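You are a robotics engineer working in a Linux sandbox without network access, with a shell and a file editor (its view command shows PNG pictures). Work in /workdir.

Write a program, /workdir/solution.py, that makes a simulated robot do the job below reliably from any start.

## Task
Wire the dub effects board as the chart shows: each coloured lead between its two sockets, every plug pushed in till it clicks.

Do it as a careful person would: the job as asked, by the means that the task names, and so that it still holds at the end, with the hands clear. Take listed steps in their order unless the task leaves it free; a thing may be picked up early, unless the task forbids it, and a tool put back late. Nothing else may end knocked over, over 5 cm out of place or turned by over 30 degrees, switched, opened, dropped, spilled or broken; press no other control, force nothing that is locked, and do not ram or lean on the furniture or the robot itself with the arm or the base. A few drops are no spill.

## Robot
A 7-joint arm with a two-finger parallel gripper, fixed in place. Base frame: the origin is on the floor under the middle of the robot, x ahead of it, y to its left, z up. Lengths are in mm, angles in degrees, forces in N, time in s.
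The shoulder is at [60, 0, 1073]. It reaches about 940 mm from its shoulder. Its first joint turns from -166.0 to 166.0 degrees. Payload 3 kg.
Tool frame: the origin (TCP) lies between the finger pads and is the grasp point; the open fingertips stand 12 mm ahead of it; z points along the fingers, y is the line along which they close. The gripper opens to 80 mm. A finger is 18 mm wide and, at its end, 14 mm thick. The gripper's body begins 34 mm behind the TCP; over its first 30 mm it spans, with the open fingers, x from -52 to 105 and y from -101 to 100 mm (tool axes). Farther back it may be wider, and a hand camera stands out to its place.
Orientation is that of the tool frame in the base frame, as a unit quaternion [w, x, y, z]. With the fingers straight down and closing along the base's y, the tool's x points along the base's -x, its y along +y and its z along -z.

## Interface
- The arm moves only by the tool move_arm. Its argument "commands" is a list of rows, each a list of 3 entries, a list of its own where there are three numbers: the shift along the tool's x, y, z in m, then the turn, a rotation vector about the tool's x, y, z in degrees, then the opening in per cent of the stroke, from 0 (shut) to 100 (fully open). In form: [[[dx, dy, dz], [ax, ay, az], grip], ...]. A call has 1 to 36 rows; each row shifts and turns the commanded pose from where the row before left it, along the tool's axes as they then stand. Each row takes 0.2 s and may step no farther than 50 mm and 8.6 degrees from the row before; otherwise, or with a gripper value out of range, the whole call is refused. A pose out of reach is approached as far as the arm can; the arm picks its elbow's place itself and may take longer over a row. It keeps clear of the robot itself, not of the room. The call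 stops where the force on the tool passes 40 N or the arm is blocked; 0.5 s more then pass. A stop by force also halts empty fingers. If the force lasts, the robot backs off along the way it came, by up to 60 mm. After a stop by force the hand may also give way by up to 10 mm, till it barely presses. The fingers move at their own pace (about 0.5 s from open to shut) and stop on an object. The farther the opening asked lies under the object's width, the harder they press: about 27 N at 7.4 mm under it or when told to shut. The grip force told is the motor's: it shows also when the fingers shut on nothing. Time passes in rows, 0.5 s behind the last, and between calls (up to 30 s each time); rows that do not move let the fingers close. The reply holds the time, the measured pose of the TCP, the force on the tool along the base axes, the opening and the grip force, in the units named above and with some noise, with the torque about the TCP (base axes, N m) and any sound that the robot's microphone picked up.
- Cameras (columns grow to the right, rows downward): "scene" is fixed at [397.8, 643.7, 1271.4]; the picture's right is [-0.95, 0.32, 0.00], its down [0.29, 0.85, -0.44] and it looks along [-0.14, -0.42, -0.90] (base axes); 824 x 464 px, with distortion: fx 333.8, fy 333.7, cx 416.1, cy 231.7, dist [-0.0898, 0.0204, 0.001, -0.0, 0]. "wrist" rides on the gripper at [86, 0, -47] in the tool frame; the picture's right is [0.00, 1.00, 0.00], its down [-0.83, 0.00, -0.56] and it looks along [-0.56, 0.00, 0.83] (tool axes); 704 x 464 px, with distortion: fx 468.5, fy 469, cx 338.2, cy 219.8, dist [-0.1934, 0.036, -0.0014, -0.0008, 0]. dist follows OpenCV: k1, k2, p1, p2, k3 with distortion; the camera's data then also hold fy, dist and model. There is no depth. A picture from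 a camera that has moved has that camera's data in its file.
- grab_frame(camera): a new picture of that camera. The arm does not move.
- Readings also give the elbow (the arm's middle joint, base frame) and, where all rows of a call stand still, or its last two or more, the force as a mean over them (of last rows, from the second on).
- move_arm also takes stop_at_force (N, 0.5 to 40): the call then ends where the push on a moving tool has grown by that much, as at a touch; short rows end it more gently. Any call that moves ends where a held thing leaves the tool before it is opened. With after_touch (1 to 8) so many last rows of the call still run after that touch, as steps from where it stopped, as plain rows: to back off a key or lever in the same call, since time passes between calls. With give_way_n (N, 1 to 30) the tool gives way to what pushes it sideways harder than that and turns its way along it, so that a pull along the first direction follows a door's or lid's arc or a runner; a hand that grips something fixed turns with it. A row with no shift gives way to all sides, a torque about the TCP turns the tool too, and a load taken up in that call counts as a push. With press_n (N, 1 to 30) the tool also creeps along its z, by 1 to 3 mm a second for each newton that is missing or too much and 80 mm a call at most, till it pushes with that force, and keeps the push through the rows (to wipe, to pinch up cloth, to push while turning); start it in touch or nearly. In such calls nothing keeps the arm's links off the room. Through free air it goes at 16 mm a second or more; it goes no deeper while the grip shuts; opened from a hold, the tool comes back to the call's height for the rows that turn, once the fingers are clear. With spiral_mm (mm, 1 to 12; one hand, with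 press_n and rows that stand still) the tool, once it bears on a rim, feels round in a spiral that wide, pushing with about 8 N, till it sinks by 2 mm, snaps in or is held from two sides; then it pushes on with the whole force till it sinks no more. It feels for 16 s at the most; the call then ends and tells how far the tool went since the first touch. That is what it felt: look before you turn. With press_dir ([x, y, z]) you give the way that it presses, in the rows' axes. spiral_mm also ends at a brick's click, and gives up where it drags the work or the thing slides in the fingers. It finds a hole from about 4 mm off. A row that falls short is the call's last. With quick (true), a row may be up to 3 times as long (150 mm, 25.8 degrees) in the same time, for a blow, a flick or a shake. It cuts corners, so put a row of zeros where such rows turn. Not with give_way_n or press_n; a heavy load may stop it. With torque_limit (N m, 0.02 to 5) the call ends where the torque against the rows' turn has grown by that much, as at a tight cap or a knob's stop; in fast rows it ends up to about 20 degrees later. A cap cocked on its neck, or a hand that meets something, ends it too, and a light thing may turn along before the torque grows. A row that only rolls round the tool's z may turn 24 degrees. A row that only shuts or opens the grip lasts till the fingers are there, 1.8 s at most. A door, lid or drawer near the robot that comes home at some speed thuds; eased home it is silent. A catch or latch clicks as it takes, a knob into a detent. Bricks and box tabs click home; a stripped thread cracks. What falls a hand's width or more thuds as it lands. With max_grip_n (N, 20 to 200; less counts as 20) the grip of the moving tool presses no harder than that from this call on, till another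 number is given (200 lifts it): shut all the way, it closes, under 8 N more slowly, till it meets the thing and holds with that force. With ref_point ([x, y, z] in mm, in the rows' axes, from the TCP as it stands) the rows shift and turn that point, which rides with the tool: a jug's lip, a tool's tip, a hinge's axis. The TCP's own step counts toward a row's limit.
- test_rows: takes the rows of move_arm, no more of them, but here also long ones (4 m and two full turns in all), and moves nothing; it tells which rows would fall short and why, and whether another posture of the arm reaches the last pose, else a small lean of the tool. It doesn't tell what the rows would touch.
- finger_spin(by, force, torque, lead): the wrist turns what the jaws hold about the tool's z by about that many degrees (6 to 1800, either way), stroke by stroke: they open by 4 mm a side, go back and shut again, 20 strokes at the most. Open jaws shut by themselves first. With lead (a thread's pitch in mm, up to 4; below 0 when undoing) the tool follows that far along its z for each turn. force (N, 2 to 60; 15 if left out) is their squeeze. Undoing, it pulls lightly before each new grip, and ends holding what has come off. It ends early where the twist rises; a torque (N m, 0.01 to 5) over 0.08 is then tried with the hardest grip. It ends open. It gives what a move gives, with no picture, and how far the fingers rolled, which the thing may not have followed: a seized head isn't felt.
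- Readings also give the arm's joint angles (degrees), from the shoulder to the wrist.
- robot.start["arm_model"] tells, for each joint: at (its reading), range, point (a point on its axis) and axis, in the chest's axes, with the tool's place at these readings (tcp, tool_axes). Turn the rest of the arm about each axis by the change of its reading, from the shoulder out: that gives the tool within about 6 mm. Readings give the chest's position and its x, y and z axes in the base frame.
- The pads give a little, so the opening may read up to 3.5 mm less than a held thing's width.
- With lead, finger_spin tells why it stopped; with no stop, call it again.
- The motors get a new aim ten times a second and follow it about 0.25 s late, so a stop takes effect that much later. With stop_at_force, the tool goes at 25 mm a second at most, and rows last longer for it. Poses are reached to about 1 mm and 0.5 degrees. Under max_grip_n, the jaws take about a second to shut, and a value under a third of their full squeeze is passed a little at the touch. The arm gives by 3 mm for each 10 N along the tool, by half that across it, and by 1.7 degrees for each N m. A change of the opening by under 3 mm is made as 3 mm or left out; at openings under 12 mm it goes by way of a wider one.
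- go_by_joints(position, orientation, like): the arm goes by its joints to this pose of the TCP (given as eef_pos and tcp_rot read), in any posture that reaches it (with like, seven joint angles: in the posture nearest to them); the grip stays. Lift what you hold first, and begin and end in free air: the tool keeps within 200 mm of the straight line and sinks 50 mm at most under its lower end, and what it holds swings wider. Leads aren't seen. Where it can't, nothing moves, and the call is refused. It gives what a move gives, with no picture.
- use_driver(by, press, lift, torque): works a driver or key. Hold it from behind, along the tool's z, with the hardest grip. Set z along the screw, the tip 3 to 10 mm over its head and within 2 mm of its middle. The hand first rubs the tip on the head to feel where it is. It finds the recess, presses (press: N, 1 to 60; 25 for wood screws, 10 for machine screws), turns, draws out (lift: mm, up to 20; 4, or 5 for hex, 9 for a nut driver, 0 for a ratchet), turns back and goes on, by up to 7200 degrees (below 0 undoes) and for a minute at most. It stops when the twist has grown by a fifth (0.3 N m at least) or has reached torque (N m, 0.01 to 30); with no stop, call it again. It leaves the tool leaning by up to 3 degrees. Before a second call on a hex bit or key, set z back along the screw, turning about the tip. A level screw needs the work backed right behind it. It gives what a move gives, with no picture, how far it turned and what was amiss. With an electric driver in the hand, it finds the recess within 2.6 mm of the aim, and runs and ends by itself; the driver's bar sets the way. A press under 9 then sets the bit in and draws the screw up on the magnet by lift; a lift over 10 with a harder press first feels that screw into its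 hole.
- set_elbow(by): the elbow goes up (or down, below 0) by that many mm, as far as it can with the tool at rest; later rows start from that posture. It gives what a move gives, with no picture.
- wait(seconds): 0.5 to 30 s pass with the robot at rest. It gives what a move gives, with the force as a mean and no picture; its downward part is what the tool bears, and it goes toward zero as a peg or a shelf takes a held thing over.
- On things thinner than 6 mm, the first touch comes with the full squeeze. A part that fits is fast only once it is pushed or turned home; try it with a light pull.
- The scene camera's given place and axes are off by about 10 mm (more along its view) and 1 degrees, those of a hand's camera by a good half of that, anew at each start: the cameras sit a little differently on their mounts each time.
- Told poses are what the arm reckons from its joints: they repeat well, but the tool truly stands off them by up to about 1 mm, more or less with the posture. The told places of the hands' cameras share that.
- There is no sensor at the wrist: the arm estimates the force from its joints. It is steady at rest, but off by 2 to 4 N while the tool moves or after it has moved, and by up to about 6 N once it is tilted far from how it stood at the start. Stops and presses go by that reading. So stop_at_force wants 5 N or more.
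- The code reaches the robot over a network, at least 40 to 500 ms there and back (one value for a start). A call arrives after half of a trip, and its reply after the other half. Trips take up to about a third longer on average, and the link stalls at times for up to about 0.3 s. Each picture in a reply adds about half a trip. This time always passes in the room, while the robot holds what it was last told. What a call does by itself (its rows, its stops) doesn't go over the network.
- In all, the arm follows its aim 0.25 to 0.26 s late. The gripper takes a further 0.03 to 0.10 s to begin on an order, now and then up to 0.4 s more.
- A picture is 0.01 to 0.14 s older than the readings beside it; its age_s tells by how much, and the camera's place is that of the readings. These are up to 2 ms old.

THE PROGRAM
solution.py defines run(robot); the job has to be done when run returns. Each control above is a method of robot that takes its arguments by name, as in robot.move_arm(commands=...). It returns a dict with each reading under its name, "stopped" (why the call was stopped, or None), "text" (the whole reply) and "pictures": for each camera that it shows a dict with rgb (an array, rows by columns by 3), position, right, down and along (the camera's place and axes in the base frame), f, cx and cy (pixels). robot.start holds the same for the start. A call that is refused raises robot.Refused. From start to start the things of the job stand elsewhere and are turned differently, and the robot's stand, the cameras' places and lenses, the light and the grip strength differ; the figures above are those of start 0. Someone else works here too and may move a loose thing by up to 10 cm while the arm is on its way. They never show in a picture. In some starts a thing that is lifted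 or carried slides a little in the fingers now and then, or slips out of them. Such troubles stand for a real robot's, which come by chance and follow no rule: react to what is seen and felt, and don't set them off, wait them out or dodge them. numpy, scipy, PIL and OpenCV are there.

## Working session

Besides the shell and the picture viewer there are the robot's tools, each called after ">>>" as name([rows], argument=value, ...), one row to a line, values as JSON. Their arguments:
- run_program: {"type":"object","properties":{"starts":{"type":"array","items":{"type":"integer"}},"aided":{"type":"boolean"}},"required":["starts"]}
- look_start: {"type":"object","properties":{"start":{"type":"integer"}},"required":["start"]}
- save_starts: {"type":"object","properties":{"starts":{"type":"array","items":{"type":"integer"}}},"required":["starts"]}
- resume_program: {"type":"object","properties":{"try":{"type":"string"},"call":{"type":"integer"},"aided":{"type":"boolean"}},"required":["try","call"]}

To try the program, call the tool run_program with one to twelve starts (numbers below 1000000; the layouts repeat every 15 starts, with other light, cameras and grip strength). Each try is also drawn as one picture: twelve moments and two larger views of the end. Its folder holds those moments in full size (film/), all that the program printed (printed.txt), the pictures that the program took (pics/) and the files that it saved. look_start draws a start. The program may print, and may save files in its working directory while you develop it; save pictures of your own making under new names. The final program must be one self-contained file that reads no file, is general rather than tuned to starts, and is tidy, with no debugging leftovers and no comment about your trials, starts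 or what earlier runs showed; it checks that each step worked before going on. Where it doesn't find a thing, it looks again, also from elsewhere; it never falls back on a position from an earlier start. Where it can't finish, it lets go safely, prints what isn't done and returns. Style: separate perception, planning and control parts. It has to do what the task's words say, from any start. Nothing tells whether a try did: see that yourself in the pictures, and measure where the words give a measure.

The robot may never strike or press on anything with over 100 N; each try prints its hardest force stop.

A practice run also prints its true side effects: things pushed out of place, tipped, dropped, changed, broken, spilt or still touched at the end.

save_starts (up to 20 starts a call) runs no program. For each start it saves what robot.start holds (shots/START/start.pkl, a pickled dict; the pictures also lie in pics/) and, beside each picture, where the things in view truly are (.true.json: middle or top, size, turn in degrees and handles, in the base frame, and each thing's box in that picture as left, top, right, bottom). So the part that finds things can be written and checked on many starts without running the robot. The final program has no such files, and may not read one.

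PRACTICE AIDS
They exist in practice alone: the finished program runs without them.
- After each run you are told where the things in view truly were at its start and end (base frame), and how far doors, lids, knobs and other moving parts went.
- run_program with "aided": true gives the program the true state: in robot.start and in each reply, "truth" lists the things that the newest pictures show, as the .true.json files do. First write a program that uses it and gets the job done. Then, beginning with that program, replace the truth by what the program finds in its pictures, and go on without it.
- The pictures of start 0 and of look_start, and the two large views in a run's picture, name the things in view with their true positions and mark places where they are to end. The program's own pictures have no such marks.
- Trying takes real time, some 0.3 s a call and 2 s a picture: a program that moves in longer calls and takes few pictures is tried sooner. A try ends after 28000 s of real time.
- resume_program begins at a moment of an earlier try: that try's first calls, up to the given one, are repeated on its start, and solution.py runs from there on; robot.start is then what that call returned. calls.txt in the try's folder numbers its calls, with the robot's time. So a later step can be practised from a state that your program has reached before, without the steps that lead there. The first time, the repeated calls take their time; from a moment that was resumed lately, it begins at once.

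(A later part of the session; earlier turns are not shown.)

```bash
cd /workdir; cat runs/021_start108/notes.txt | cut -c1-190 | sed -n 1,400p | grep -v plug_again
```

```text
[11] find_board [439.94616806962165, 327.15303727106556, 769.6329654044401] -44.93292241145881 [-2.81011680446231, -4.180589696627928, -3.1109054677860897, -0.0022487122552929915, 0.00369873
[19] find_leads red(-270,47,-32) yellow(377,-86,-32) green(-493,-35,-32) white(-337,-33,-32) blue(281,19,-32)
[23] look_round red (-270,47,-32) ['(-270,39,-33)h-92d1s0.99', '(-231,37,-31)h-93d-1s0.99'] T:
[32] pick open28 slide0 cost0.0 yaw-92 dz1.6 t50 at(-270,54,14) F(0,0,-2) gap13.6 q(60,36,7,115,-8,30,30)
[35] held_plug sw89 reach52.3 grip(-0.0,6.0) tip[52.3  0.3  7. ] sc1.38 n2 
[39] swing_upright t66 at(-205,-34,61) F(0,1,-1) gap13.9 q(48,21,20,130,-38,45,-37)
[42] held_plug sw5 reach54.2 grip(-6.2,6.3) tip[-1.2  0.1 60.2] sc1.39 n2 
[45] lay_out t80 at(-117,1,140) F(0,0,0) gap13.9 q(35,8,19,136,-4,37,-78)
[49] held_plug sw7 reach53.5 grip(-6.3,6.4) tip[-0.1 -0.1 59.5] sc1.19 n2 
[54] feed_pin SAMPLER OUT yaw0 t93 at(-111,0,49) F(-4,2,3) gap13.9 q(36,21,16,136,4,23,-88)
[60]    ! move_arm  snap t98 at(-112,0,29) F(-2,-1,13) gap13.9 q(37,24,15,136,2,21,-87)
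[63] push_home SAMPLER OUT True t101 at(-113,0,29) F(4,5,3) gap13.9 q(37,24,15,136,2,20,-86)
[67] height_in_socket SAMPLER OUT 0.0
[72] look_round red (-290,0,345) ['(-302,19,-25)h161d11s0.95'] T:
[81] pick open34 slide0 cost2.4 yaw134 dz1.3 t142 at(-289,9,19) F(0,0,-1) gap13.9 q(62,31,8,122,-10,28,-191)
[84] held_plug sw73 reach48.8 grip(2.1,-1.0) tip[48.7  0.7 13.4] sc1.09 n2 
[88] swing_upright t159 at(-203,-35,50) F(1,0,-2) gap13.9 q(106,26,-36,132,-5,35,-59)
[91] held_plug sw6 reach43.7 grip(-0.8,5.8) tip[ 4.   0.1 49.2] sc1.39 n2 
[91] SETBACK stand_upright the plug sits badly in the fingers t160 at(-203,-35,75) F(0,1,-1) gap13.9 q(107,22,-38,133,-8,39,-58)
[94]    ! move_arm stopped in row 14: the force on the tool changed by as much as was ask  t169 at(-265,-50,7) F(-2,0,2) gap13.9 q(92,28,-17,134,22,21,-79)
[96] put_down t171 at(-265,-51,66) F(0,1,0) gap44.9 q(96,19,-22,136,15,27,-73)
[97] recover t178 at(-264,-50,210) F(0,0,1) gap44.9 q(97,0,-25,134,-1,47,-62)
[101] look_round red (-265,-50,-28) ['(-205,-17,-30)h-96d7s0.99'] T:
[105] grip_standing t196 at(-120,0,30) F(-7,2,10) gap13.9 q(85,26,-28,134,29,25,-102)
[105] grip_in t196 at(-120,0,30) F(-7,2,10) gap13.9 q(85,26,-28,134,29,25,-102)
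[111]    ! move_arm  pop t201 at(-120,1,52) F(1,0,1) gap13.9 q(87,23,-30,135,26,27,-99)
[113] pull_out t204 at(-120,0,105) F(-1,0,-2) gap13.8 q(93,15,-37,136,17,33,-93)
[117] lay_out t225 at(-118,1,139) F(2,1,1) gap13.8 q(90,10,-36,136,10,37,-88)
[121] held_plug sw0 reach54.6 grip(2.1,5.7) tip[ 2.6  0.3 60.3] sc1.35 n2 
[126] feed_pin SAMPLER OUT yaw0 t238 at(-120,0,50) F(0,0,2) gap13.8 q(87,23,-30,135,27,27,-100)
[132]    ! move_arm  snap t243 at(-120,0,32) F(0,0,9) gap13.8 q(85,26,-27,134,29,25,-102)
[135] push_home SAMPLER OUT True t246 at(-120,0,30) F(2,3,4) gap13.7 q(84,26,-26,134,29,25,-102)
[139] height_in_socket SAMPLER OUT 0.5
[145] look_round red (-290,30,345) ['(-228,6,-30)h-154d3s0.99'] T:
[154] pick open28 slide0 cost0.5 yaw-156 dz2.5 t285 at(-220,12,14) F(-1,1,2) gap13.4 q(65,29,-1,127,1,24,84)
[157] held_plug sw88 reach41.3 grip(0.0,5.6) tip[41.3  0.4  7.4] sc1.30 n2 
[157] SETBACK stand_upright the plug sits badly in the fingers t286 at(-220,13,39) F(1,1,-1) gap13.4 q(65,26,-1,128,1,26,84)
[162] put_down t297 at(-265,50,36) F(1,1,0) gap44.5 q(68,32,0,117,0,31,88)
[169] inspect 1 {} [] 
[169] recover t315 at(-56,-57,220) F(-1,0,0) gap80.0 q(32,-14,17,149,-6,39,59)
[174] look_round red (-265,50,-28) ['(-261,36,-32)h-165d-5s1.00'] T:
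[178] SETBACK pick_up the plug isn't where it was seen t332 at(-248,40,8) F(-2,1,1) gap28.3 q(67,34,0,119,1,27,97)
[179] recover t341 at(-248,40,210) F(0,0,-1) gap28.3 q(66,11,0,118,0,50,97)
[183] look_round red (-254,38,-33) ['(-244,30,-31)h-162d-2s0.94'] T:
[189]    ! move_arm stopped in row 8: the force on the tool changed by as much as was aske  t360 at(-231,38,-21) F(0,-2,4) gap27.8 q(65,37,0,120,0,23,92)
[189] SETBACK pick_up/pick something is in the fingers' way t360 at(-231,38,-21) F(0,-2,4) gap27.8 q(65,37,0,120,0,23,92)
[190] recover t370 at(-231,37,209) F(0,0,-2) gap27.7 q(65,10,0,120,0,50,93)
[194] look_round red (-238,32,-32) ['(-249,37,-32)h-161d-4s1.00'] T:
[200]    ! move_arm stopped in row 6: the force on the tool changed by as much as was aske  t389 at(-220,48,-14) F(-1,-1,4) gap27.6 q(64,37,0,119,1,24,92)
[200] SETBACK pick_up/pick something is in the fingers' way t389 at(-220,48,-14) F(-1,-1,4) gap27.6 q(64,37,0,119,1,24,92)
[201] recover t398 at(-221,47,209) F(2,0,0) gap27.7 q(64,11,0,119,0,50,93)
[205] look_round red (-242,39,-33) ['(-248,41,-31)h-167d-2s0.93'] T:
[211]    ! move_arm stopped in row 9: the force on the tool changed by as much as was aske  t416 at(-235,45,-21) F(-1,-1,3) gap28.3 q(65,38,0,118,0,24,99)
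[211] SETBACK pick_up/pick something is in the fingers' way t416 at(-235,45,-21) F(-1,-1,3) gap28.3 q(65,38,0,118,0,24,99)
[212] recover t426 at(-234,46,208) F(-1,1,-2) gap28.3 q(65,12,0,118,0,50,99)
[212] wire red ======== t426 at(-234,46,208) F(-1,1,-2) gap28.3 q(65,12,0,118,0,50,99)
[216] look_round blue (281,19,-32) ['(281,12,-33)h-90d2s0.99', '(241,12,-33)h-90d3s0.99'] T:
[225] pick open28 slide0 cost0.0 yaw-90 dz0.7 t448 at(281,26,13) F(0,1,-1) gap13.4 q(27,38,-13,111,16,33,-41)
[228] held_plug sw95 reach52.3 grip(0.0,6.2) tip[52.1 -0.2  1.3] sc1.12 n2 
[232] swing_upright t466 at(206,-36,61) F(-1,0,0) gap13.9 q(42,27,-29,122,40,52,29)
[235] held_plug sw8 reach53.3 grip(-6.8,6.7) tip[ 1.   0.3 59.4] sc1.35 n2 
[238] lay_out t479 at(119,0,140) F(-1,-1,0) gap13.9 q(57,11,-29,132,10,38,66)
[242] held_plug sw9 reach53.3 grip(-6.9,6.8) tip[ 1.3 -0.1 59.4] sc1.34 n2 
[247]    ! move_arm stopped in row 8: the force on the tool changed by as much as was aske  t493 at(111,0,50) F(0,1,-1) gap13.9 q(60,24,-28,134,6,23,74)
[248] feed_pin ECHO IN yaw-180 t494 at(110,0,47) F(0,-2,4) gap13.9 q(59,25,-28,134,6,22,74)
[256]    ! move_arm  snap t500 at(112,0,28) F(-2,-2,16) gap13.9 q(57,28,-25,134,8,20,73)
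[259] push_home ECHO IN True t503 at(111,-1,28) F(6,2,2) gap13.9 q(58,27,-25,134,8,19,73)
[263] height_in_socket ECHO IN 1.0
[269] look_round blue (290,0,345) ['(281,32,-29)h-18d5s1.00'] T:
[278] pick open28 slide0 cost0.0 yaw-16 dz1.6 t538 at(270,36,13) F(-1,0,-1) gap13.4 q(11,38,4,111,-5,32,-100)
[281] held_plug sw79 reach51.1 grip(0.5,2.8) tip[50.8 -0.1 12.2] sc1.29 n2 
[285] swing_upright t556 at(204,-35,56) F(-2,-1,0) gap13.9 q(43,28,-30,122,41,51,29)
[288] held_plug sw6 reach50.3 grip(-3.9,6.1) tip[ 1.8  0.5 56.1] sc1.45 n2 
[292] held_plug sw8 reach49.8 grip(-4.0,6.2) tip[ 2.5  0.1 55.6] sc1.24 n2 
[297] feed_pin SEND yaw-180 t574 at(51,80,45) F(-2,0,2) gap13.9 q(68,34,-30,119,17,32,73)
[304]    ! move_arm  snap t580 at(52,79,25) F(-1,-1,13) gap13.9 q(67,37,-28,119,18,29,73)
[307] push_home SEND True t582 at(52,79,25) F(4,3,5) gap13.9 q(67,36,-28,119,18,29,73)
[311] height_in_socket SEND 0.5
[311] wire blue ======== t594 at(52,76,211) F(0,1,-1) gap23.9 q(75,14,-39,118,2,49,81)
[316] look_round white (-337,-33,-32) ['(-332,-37,-33)h-92d6s1.00', '(-377,-37,-33)h-91d7s0.99'] T:
[325] pick open28 slide0 cost0.0 yaw-92 dz1.2 t618 at(-332,-27,13) F(-2,0,1) gap13.4 q(63,32,12,124,-16,26,45)
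[328] held_plug sw96 reach52.2 grip(0.0,5.9) tip[51.9 -0.3  0.5] sc1.14 n2 
[332] swing_upright t635 at(-205,-35,60) F(0,2,-3) gap13.9 q(38,23,30,130,-43,47,-33)
[335] held_plug sw8 reach51.4 grip(-6.5,6.6) tip[ 0.7 -0.1 57.6] sc1.21 n2 
[339] lay_out t657 at(158,-1,140) F(-1,0,1) gap13.9 q(2,12,21,130,-7,38,74)
[343] held_plug sw9 reach51.0 grip(-6.5,6.7) tip[ 1.5  0.3 57.1] sc1.22 n2 
[348] feed_pin ECHO OUT yaw-180 t670 at(152,0,46) F(1,-3,2) gap13.9 q(10,24,14,130,-33,26,97)
[356]    ! move_arm  snap t679 at(152,-1,26) F(1,-1,11) gap13.9 q(10,27,12,130,-35,23,98)
[359] push_home ECHO OUT True t682 at(152,-1,26) F(5,4,3) gap14.0 q(11,27,12,130,-35,23,99)
[363] height_in_socket ECHO OUT 1.5
[367] look_round white (323,0,345) ['(321,47,-30)h-13d6s0.98'] T:
[376] pick open28 slide0 cost0.0 yaw-12 dz1.8 t714 at(306,50,13) F(-1,-1,-1) gap13.6 q(-8,44,22,102,-25,39,-94)
[379] held_plug sw79 reach52.7 grip(0.4,3.7) tip[52.2 -0.7 13.5] sc1.30 n2 
[383] swing_upright t731 at(205,-36,59) F(0,0,-1) gap13.9 q(25,25,-11,123,30,48,35)
[386] held_plug sw5 reach52.6 grip(-4.1,6.0) tip[ 0.2  0.4 58.5] sc1.28 n2 
[390] held_plug sw5 reach52.8 grip(-4.1,6.1) tip[ 0.6  0.4 58.6] sc1.35 n2 
[395] feed_pin RETURN yaw-180 t749 at(107,79,48) F(-2,2,4) gap13.9 q(43,31,-11,118,2,31,77)
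[405]    ! move_arm  snap t762 at(107,80,29) F(-2,-3,14) gap13.9 q(42,33,-10,117,2,29,77)
[408] push_home RETURN True t765 at(107,79,29) F(7,4,5) gap13.9 q(42,33,-10,118,2,28,77)
[412] height_in_socket RETURN 2.5
[412] wire white ======== t776 at(105,75,210) F(-1,2,2) gap23.9 q(44,13,-12,116,-3,50,79)
[416] look_round green (-493,-35,-32) ['(-453,-25,-32)h-64d0s0.98', '(-490,-42,-32)h-64d-1s0.98'] T:
[425] pick open28 slide0 cost0.0 yaw-65 dz0.7 t797 at(-458,-12,13) F(-1,0,1) gap13.4 q(71,42,15,104,-17,36,26)
[428] held_plug sw94 reach51.9 grip(0.0,6.2) tip[51.8 -0.2  2.7] sc1.24 n2 
[432] swing_upright t814 at(-205,-34,60) F(0,2,0) gap13.9 q(42,22,27,130,-41,46,-35)
[435] held_plug sw7 reach52.7 grip(-6.8,6.5) tip[-0.6  0.4 58.9] sc1.27 n2 
[438] lay_out t828 at(-57,80,139) F(0,1,-1) gap13.9 q(27,19,20,120,-10,42,-82)
[442] held_plug sw8 reach52.9 grip(-6.8,6.7) tip[ 0.8 -0.  59.1] sc1.38 n2 
[447] feed_pin CH 2 yaw0 t841 at(-48,80,48) F(0,0,5) gap13.9 q(23,30,21,120,-4,31,-90)
[455]    ! move_arm  snap t850 at(-49,80,28) F(0,1,12) gap13.9 q(24,33,21,120,-6,29,-89)
[458] push_home CH 2 True t853 at(-49,80,28) F(3,3,6) gap13.9 q(24,33,21,120,-6,28,-89)
[462] height_in_socket CH 2 1.0
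[467] look_round green (-290,24,345) ['(-250,-5,-22)h-123d27s0.98'] T:
[476] pick open28 slide0 cost0.0 yaw-122 dz1.0 t888 at(-244,5,25) F(-3,0,0) gap13.8 q(62,28,5,127,-5,25,57)
[479] held_plug sw64 reach50.0 grip(1.6,2.4) tip[46.5  0.7 24.4] sc1.21 n2 
[483] swing_upright t904 at(-205,-35,55) F(-2,1,2) gap13.9 q(47,22,21,130,-39,44,-36)
[486] held_plug sw6 reach48.4 grip(-3.1,6.0) tip[ 1.8  0.4 54.1] sc1.38 n2 
[490] held_plug sw7 reach48.4 grip(-3.2,6.1) tip[ 2.3  0.  54.2] sc1.48 n2 
[495] feed_pin SIREN OUT yaw0 t923 at(69,0,44) F(-3,3,3) gap13.9 q(19,22,12,134,4,26,-109)
[503]    ! move_arm  snap t932 at(68,0,25) F(0,0,16) gap13.9 q(20,25,12,133,2,24,-107)
[506] push_home SIREN OUT True t934 at(68,0,23) F(5,2,4) gap13.9 q(20,25,12,134,2,23,-107)
[510] height_in_socket SIREN OUT 2.5
[510] wire green ======== t946 at(67,-2,210) F(-2,1,0) gap23.9 q(16,1,16,131,8,50,-109)
[514] look_round yellow (377,-86,-32) ['(374,-91,-33)h-117d-2s1.00', '(340,-72,-33)h-117d-2s0.99'] T:
[523] pick open28 slide0 cost0.0 yaw-119 dz1.6 t969 at(346,-60,14) F(-1,1,-3) gap13.6 q(3,34,1,118,-1,28,-11)
[526] held_plug sw91 reach52.1 grip(0.0,6.7) tip[52.1 -0.   6.1] sc1.24 n2 
[530] swing_upright t986 at(205,-35,61) F(1,2,0) gap13.9 q(12,24,1,124,24,45,40)
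[533] held_plug sw6 reach54.0 grip(-6.8,6.4) tip[-1.2 -0.  60.1] sc1.48 n2 
[537] lay_out t1008 at(-111,80,140) F(-2,3,1) gap13.9 q(44,19,8,120,-4,42,-80)
[541] held_plug sw7 reach54.2 grip(-6.7,6.5) tip[-0.4 -0.2 60.4] sc1.39 n2 
[546] feed_pin CH 1 yaw0 t1020 at(-106,80,49) F(-1,4,0) gap13.9 q(39,29,12,120,3,30,-88)
[554]    ! move_arm  snap t1030 at(-107,80,28) F(0,1,14) gap13.9 q(41,32,10,120,3,28,-88)
[557] push_home CH 1 True t1032 at(-107,80,28) F(4,4,5) gap13.9 q(41,32,10,120,3,27,-88)
[561] height_in_socket CH 1 None
[565] look_round yellow (-290,24,345) [] T:
[569] look_round yellow (-282,80,0) [] T:
[573] look_round yellow (-112,80,0) [] T:
[577] look_round yellow (58,80,0) [] T:
[581] look_round yellow (-112,-70,0) [] T:
[585] grip_standing t1092 at(-113,80,31) F(-3,2,8) gap13.8 q(52,31,1,119,0,29,-82)
[585] grip_in t1092 at(-113,80,31) F(-3,2,8) gap13.8 q(52,31,1,119,0,29,-82)
[591]    ! move_arm  pop t1097 at(-113,80,53) F(0,0,2) gap13.7 q(52,28,1,120,-1,32,-82)
[592] pull_out t1099 at(-112,80,102) F(0,2,-1) gap13.7 q(51,22,2,120,-1,37,-82)
[596] lay_out t1121 at(-111,80,142) F(0,1,0) gap13.7 q(50,18,2,120,-1,42,-82)
[600] held_plug sw0 reach55.5 grip(0.8,5.7) tip[ 1.1 -0.3 61.2] sc1.26 n2 
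[605] feed_pin CH 1 yaw0 t1134 at(-113,80,51) F(-1,1,3) gap13.7 q(50,29,3,120,-2,32,-81)
[611]    ! move_arm  snap t1140 at(-113,80,32) F(0,-1,9) gap13.8 q(51,31,1,119,-2,30,-81)
[614] push_home CH 1 True t1142 at(-113,80,31) F(2,3,6) gap13.8 q(51,31,1,119,-2,29,-81)
[618] height_in_socket CH 1 4.5
[622] look_round yellow (-290,-16,345) ['(-355,79,-33)h161d-0s0.98'] T:
[632] pick open37 slide11 cost4.7 yaw137 dz1.4 t1181 at(-341,74,13) F(0,-1,-1) gap13.4 q(59,43,14,102,-17,37,-188)
[635] held_plug sw84 reach53.4 grip(-0.0,5.8) tip[53.1  1.  11.1] sc1.07 n2 
[637] held_plug sw89 reach53.6 grip(-0.0,6.9) tip[53.6  1.   7.6] sc1.01 n3 
[641] swing_upright t1204 at(-205,-34,64) F(0,2,-2) gap13.7 q(96,21,-26,132,-15,38,-52)
[644] held_plug sw3 reach57.2 grip(-6.5,6.0) tip[-3.7 -0.2 63.2] sc1.39 n2 
[648] held_plug sw3 reach57.1 grip(-6.6,6.1) tip[-3.5 -0.1 63. ] sc1.47 n2 
[653] feed_pin FILTER OUT yaw0 t1221 at(-19,0,52) F(-1,2,2) gap13.7 q(71,22,-26,136,28,28,-114)
[660]    ! move_arm  snap t1227 at(-20,0,32) F(-2,-2,16) gap13.7 q(69,24,-23,135,31,26,-116)
[663] push_home FILTER OUT True t1230 at(-21,-1,32) F(4,4,2) gap13.7 q(69,24,-23,135,31,25,-116)
[667] height_in_socket FILTER OUT 0.5
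[667] wire yellow ======== t1241 at(-20,-3,211) F(0,1,0) gap23.8 q(73,-2,-30,135,4,47,-96)
[674] inspect 9 {} [] 
[679] look_round red (-242,43,-31) ['(-242,55,-32)h-160d-4s0.94'] T:
[685]    ! move_arm stopped in row 5: the force on the tool changed by as much as was aske  t1271 at(-228,61,-10) F(0,-1,4) gap27.7 q(73,38,-8,115,11,27,83)
[685] SETBACK pick_up/pick something is in the fingers' way t1271 at(-228,61,-10) F(0,-1,4) gap27.7 q(73,38,-8,115,11,27,83)
[686] recover t1280 at(-229,60,210) F(-2,2,-1) gap27.7 q(75,14,-12,116,4,51,88)
[690] look_round red (-235,57,-33) ['(-242,54,-32)h-160d-5s0.89'] T:
[696]    ! move_arm stopped in row 4: the force on the tool changed by as much as was aske  t1297 at(-241,56,-8) F(0,0,4) gap28.2 q(74,38,-8,116,11,27,85)
[696] SETBACK pick_up/pick something is in the fingers' way t1297 at(-241,56,-8) F(0,0,4) gap28.2 q(74,38,-8,116,11,27,85)
[697] recover t1306 at(-240,54,209) F(0,2,-2) gap28.0 q(76,13,-12,116,3,51,90)
[701] look_round red (-235,56,-33) ['(-226,37,-31)h-131d3s0.90'] T:
[707]    ! move_arm stopped in row 4: the force on the tool changed by as much as was aske  t1324 at(-227,37,-11) F(1,2,4) gap27.7 q(73,36,-8,120,10,24,72)
[707] SETBACK pick_up/pick something is in the fingers' way t1324 at(-227,37,-11) F(1,2,4) gap27.7 q(73,36,-8,120,10,24,72)
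[708] recover t1334 at(-226,36,210) F(-1,1,1) gap27.7 q(75,10,-11,121,2,50,77)
[712] look_round red (-221,42,-30) ['(-207,21,-30)h-106d12s0.90'] T:
[716] grip_standing t1349 at(-118,0,29) F(-3,1,5) gap14.0 q(62,23,-7,136,9,21,-87)
[716] grip_in t1349 at(-118,0,29) F(-3,1,5) gap14.0 q(62,23,-7,136,9,21,-87)
[722]    ! move_arm  pop t1354 at(-119,0,51) F(0,0,1) gap13.9 q(65,20,-10,136,8,24,-87)
[724] pull_out t1357 at(-119,-1,106) F(0,0,-1) gap13.9 q(66,12,-11,136,5,32,-84)
[728] lay_out t1379 at(-117,-1,140) F(-2,0,2) gap13.9 q(62,7,-8,136,2,36,-82)
[732] held_plug sw1 reach52.7 grip(0.1,5.7) tip[ 1.5 -0.2 58.4] sc1.46 n2 
[737] feed_pin SAMPLER OUT yaw0 t1392 at(-118,0,49) F(0,1,4) gap13.9 q(63,20,-8,136,10,24,-88)
[743]    ! move_arm  snap t1397 at(-118,0,29) F(-2,0,14) gap13.9 q(62,23,-7,136,10,21,-89)
[746] push_home SAMPLER OUT True t1399 at(-118,-1,29) F(4,4,3) gap13.9 q(62,23,-7,136,10,21,-89)
[750] height_in_socket SAMPLER OUT 1.0
[754] look_round red (-290,0,345) ['(-225,-9,-28)h-140d17s0.97'] T:
[763] SETBACK pick_up/pick the fingers don't hold just a plug's barrel t1435 at(-218,4,-9) F(-4,3,11) gap3.8 q(68,32,-3,128,5,20,63)
[773] inspect 9 {} [] 
[773] recover t1460 at(-56,-57,219) F(-1,-2,0) gap79.9 q(-10,-27,61,148,23,42,38)
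[778] look_round red (-218,4,-9) ['(-233,-23,-33)h-133d11s1.00'] T:
[787] pick open34 slide0 cost2.8 yaw-148 dz1.8 t1484 at(-225,-15,14) F(-1,1,-1) gap13.4 q(75,27,-8,132,9,22,72)
[790] held_plug sw88 reach49.3 grip(0.0,4.3) tip[49.4  0.4  6. ] sc1.31 n2 
[794] swing_upright t1503 at(-203,-35,56) F(0,2,-2) gap13.4 q(47,22,21,131,-39,44,-36)
[797] held_plug sw14 reach37.4 grip(13.6,2.3) tip[22.8  0.4 38.5] sc0.99 n2 
[799] held_plug sw97 reach47.8 grip(0.1,6.7) tip[47.6 -0.1  0.9] sc0.99 n3 
[803] swing_upright t1523 at(-204,-36,57) F(1,2,-2) gap13.4 q(59,20,9,131,-33,42,-39)
[806] held_plug sw99 reach49.3 grip(-0.2,4.1) tip[48.4 -0.4 -3.5] sc1.16 n2 
[810] swing_upright t1539 at(-202,-35,57) F(-1,4,1) gap13.6 q(70,20,-2,132,-28,40,-43)
[813] held_plug sw103 reach48.9 grip(-0.4,4.1) tip[47.3 -0.5 -6.6] sc1.19 n2 
[813] SETBACK stand_upright the plug doesn't stay upright t1540 at(-202,-36,81) F(0,1,0) gap13.6 q(69,17,-1,132,-27,42,-45)
[815]    ! move_arm stopped in row 6: the force on the tool passed its limit at 53 N (the   t1546 at(-222,-2,70) F(6,-7,-1) gap13.6 q(63,22,4,127,-15,38,-53)
[816]    ! move_arm stopped in row 5: the force on the tool changed by as much as was aske  t1548 at(-220,0,62) F(3,-6,0) gap13.6 q(62,23,4,126,-14,37,-53)
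[818] put_down t1551 at(-212,-5,111) F(8,-20,-17) gap43.8 q(61,16,5,127,-11,45,-55)
[819]    ! move_arm stopped in row 1: the force on the tool changed by as much as was aske  t1552 at(-206,-7,114) F(5,-7,-7) gap44.3 q(60,16,6,126,-10,47,-55)
[822]    ! move_arm stopped in row 2: the force on the tool changed by as much as was aske  t1557 at(-189,-9,127) F(-1,-3,-3) gap44.5 q(58,13,6,128,-11,47,-57)
[825] recover t1564 at(-181,-24,211) F(0,-1,1) gap44.6 q(57,2,7,129,-8,57,-60)
[829] look_round red (-290,30,-28) ['(-217,-44,-30)h-8d3s0.93'] T:
[833] SETBACK pick_up the plug isn't where it was seen t1579 at(-230,-41,8) F(0,1,2) gap33.4 q(61,26,6,136,-8,18,-67)
[834] recover t1588 at(-231,-41,211) F(0,0,-2) gap33.4 q(56,-2,12,135,0,46,-74)
[838] look_round red (-224,-43,-30) ['(-215,-33,-30)h-24d-12s0.89'] T:
[842] SETBACK pick_up the plug isn't where it was seen t1605 at(-228,-27,8) F(1,-3,0) gap33.4 q(57,27,9,134,-12,20,-56)
[843] recover t1614 at(-228,-28,210) F(-2,0,1) gap33.4 q(51,0,16,133,0,47,-64)
[843] wire red ======== t1614 at(-228,-28,210) F(-2,0,1) gap33.4 q(51,0,16,133,0,47,-64)
[843] wire blue ======== t1614 at(-228,-28,210) F(-2,0,1) gap33.4 q(51,0,16,133,0,47,-64)
[843] wire white ======== t1614 at(-228,-28,210) F(-2,0,1) gap33.4 q(51,0,16,133,0,47,-64)
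[843] wire green ======== t1614 at(-228,-28,210) F(-2,0,1) gap33.4 q(51,0,16,133,0,47,-64)
[843] wire yellow ======== t1614 at(-228,-28,210) F(-2,0,1) gap33.4 q(51,0,16,133,0,47,-64)
[849] inspect 9 {} [] 
[854] look_round red (-221,-30,-31) ['(-212,-48,-30)h-29d-1s0.95'] T:
[860]    ! move_arm stopped in row 4: the force on the tool changed by as much as was aske  t1640 at(-224,-44,-7) F(3,-2,5) gap31.2 q(76,28,-7,137,12,16,-37)
[860] SETBACK pick_up/pick something is in the fingers' way t1640 at(-224,-44,-7) F(3,-2,5) gap31.2 q(76,28,-7,137,12,16,-37)
[861] recover t1649 at(-227,-44,208) F(0,1,0) gap30.7 q(78,-2,-10,136,-1,46,-28)
[865] look_round red (-218,-45,-30) ['(-220,-59,-30)h-46d-4s0.94'] T:
[869] SETBACK pick_up the plug isn't where it was seen t1663 at(-231,-51,5) F(2,0,2) gap28.0 q(79,26,-9,137,12,18,-30)
[870] recover t1672 at(-232,-49,207) F(1,0,1) gap27.7 q(80,-2,-12,136,-1,46,-21)
[874] look_round red (-225,-54,-30) ['(-229,-53,-32)h-59d-0s0.98'] T:
[880]    ! move_arm stopped in row 5: the force on the tool changed by as much as was aske  t1688 at(-246,-29,-13) F(2,-2,3) gap28.0 q(81,31,-10,131,16,19,-17)
[880] SETBACK pick_up/pick something is in the fingers' way t1688 at(-246,-29,-13) F(2,-2,3) gap28.0 q(81,31,-10,131,16,19,-17)
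[881] recover t1698 at(-245,-30,210) F(-3,0,0) gap27.8 q(84,1,-15,132,0,47,-6)
[885] look_round red (-233,-47,-32) ['(-241,-20,-31)h-88d2s0.97'] T:
[891]    ! move_arm stopped in row 7: the force on the tool changed by as much as was aske  t1714 at(-244,-6,-16) F(2,-1,6) gap28.0 q(83,34,-13,127,18,21,8)
[891] SETBACK pick_up/pick something is in the fingers' way t1714 at(-244,-6,-16) F(2,-1,6) gap28.0 q(83,34,-13,127,18,21,8)
[892] recover t1724 at(-239,-6,208) F(1,-1,2) gap27.8 q(86,5,-19,128,2,48,18)
[896] grip_standing t1734 at(-118,0,26) F(-5,2,9) gap14.2 q(74,25,-17,135,22,22,-98)
[896] grip_in t1734 at(-118,0,26) F(-5,2,9) gap14.2 q(74,25,-17,135,22,22,-98)
[902]    ! move_arm  pop t1739 at(-118,0,47) F(0,1,1) gap14.2 q(75,22,-19,135,19,25,-95)
[905] pull_out t1743 at(-118,0,105) F(-1,1,-1) gap14.2 q(77,13,-22,136,12,32,-90)
[909]    ! move_arm stopped in row 11: the force on the tool changed by as much as was ask  t1763 at(-265,90,16) F(-1,-1,2) gap14.2 q(79,40,-13,107,15,34,-78)
[911] put_down t1766 at(-265,90,75) F(-1,0,0) gap45.2 q(80,33,-14,109,12,40,-77)
[920] inspect 8 {} [] 
[920] recover t1784 at(-56,-57,219) F(-1,0,0) gap80.0 q(-10,-27,61,148,23,42,37)
[925] look_round red (-265,90,-28) ['(-210,116,-31)h-106d7s0.99', '(-305,80,-32)h-41d-1s0.98'] T:
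[931]    ! move_arm stopped in row 10: the force on the tool changed by as much as was ask  t1804 at(-315,89,-27) F(-1,0,3) gap28.1 q(70,47,0,100,0,33,-24)
[934] pick open28 slide0 cost0.0 yaw-41 dz1.8 t1807 at(-314,89,13) F(0,-2,0) gap13.6 q(70,42,0,103,0,36,-23)
[937] held_plug sw89 reach51.6 grip(-0.0,6.2) tip[51.6 -0.2  7.1] sc1.21 n2 
[941] swing_upright t1823 at(-204,-36,60) F(-1,1,-2) gap13.7 q(79,20,-10,132,-24,39,-46)
[944] held_plug sw4 reach54.7 grip(-6.6,6.2) tip[-2.5 -0.2 60.8] sc1.32 n2 
[947] lay_out t1837 at(-118,-1,139) F(0,2,2) gap13.7 q(70,8,-16,136,3,36,-83)
[951] held_plug sw5 reach54.8 grip(-6.8,6.2) tip[-2.4 -0.2 60.9] sc1.44 n2 
[956] feed_pin SAMPLER OUT yaw0 t1849 at(-110,0,51) F(-1,-3,5) gap13.7 q(65,20,-11,136,20,25,-98)
[962]    ! move_arm  snap t1854 at(-110,0,32) F(1,0,12) gap13.7 q(64,23,-9,136,22,22,-100)
[965] push_home SAMPLER OUT True t1857 at(-110,-1,32) F(3,5,4) gap13.8 q(63,23,-9,136,23,22,-100)
[969] height_in_socket SAMPLER OUT 4.0
[973] look_round red (-290,30,345) ['(-122,20,8)h-50d-7s0.71'] T:
[977] SETBACK pick_up the plug isn't where it was seen t1882 at(-128,28,48) F(-1,2,2) gap30.8 q(64,24,-8,128,4,30,-39)
[984] height_in_socket CH 2 2.5
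[984] inspect 9 {} [] 
[984] recover t1898 at(-55,-57,219) F(1,1,-1) gap79.6 q(33,-14,17,149,-6,40,59)
[988] look_round red (-127,26,7) ['(-121,20,8)h-50d-4s0.77'] T:
[992] SETBACK pick_up the plug isn't where it was seen t1910 at(-128,28,48) F(-2,1,0) gap24.7 q(42,24,12,128,-11,30,-14)
[999] inspect 9 {} [] 
[999] recover t1926 at(-56,-57,220) F(0,-1,0) gap80.0 q(7,-18,43,149,7,39,49)
[999] wire red ======== t1926 at(-56,-57,220) F(0,-1,0) gap80.0 q(7,-18,43,149,7,39,49)
[999] wire blue ======== t1926 at(-56,-57,220) F(0,-1,0) gap80.0 q(7,-18,43,149,7,39,49)
[999] wire white ======== t1926 at(-56,-57,220) F(0,-1,0) gap80.0 q(7,-18,43,149,7,39,49)
[999] wire green ======== t1926 at(-56,-57,220) F(0,-1,0) gap80.0 q(7,-18,43,149,7,39,49)
[999] wire yellow ======== t1926 at(-56,-57,220) F(0,-1,0) gap80.0 q(7,-18,43,149,7,39,49)
[1008] inspect 9 {} [] 
[1009] END t1944 at(-56,-58,255) F(-1,-1,0) gap80.0 q(-8,-31,56,146,24,48,36) cpu149
```

View /workdir/runs/021_start108/film.png

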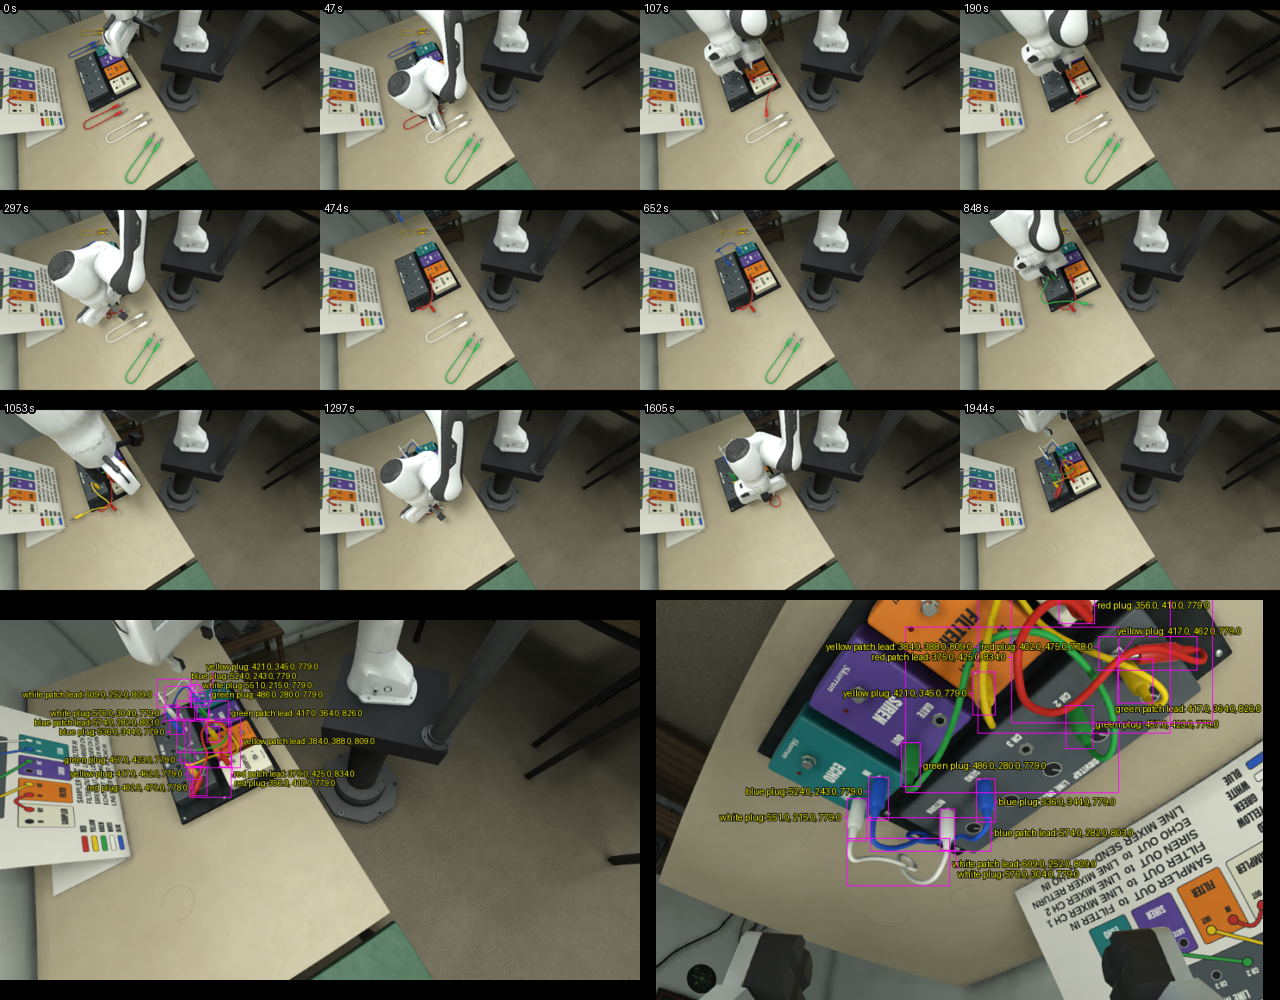

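```bash
cd /workdir && cat dev/show.py; python3 dev/show.py 21 108 3 0.75 72 74 76 84 91 101 145 149 157 174 176 178 183 185 187
```

```text
exec(open('/workdir/dev/load.py').read())
# show.py run start cols scale call call ...   (nearest picture at or after the call)
run,s,cols,scale=int(sys.argv[1]),int(sys.argv[2]),int(sys.argv[3]),float(sys.argv[4]); L=logof(run,s); ims=[];lab=[]
for c in sys.argv[5:]:
    l=min(L,key=lambda l:abs(l['call']-int(c)-0.1)); im=bgr(l['pic']['rgb']); ims.append(np.uint8(255*(im/255)**0.8)); lab.append(f"{l['call']} {l['tag'].split('/')[-1]}")
mont(ims,cols,'/workdir/tmp/a.png',scale,lab)
```

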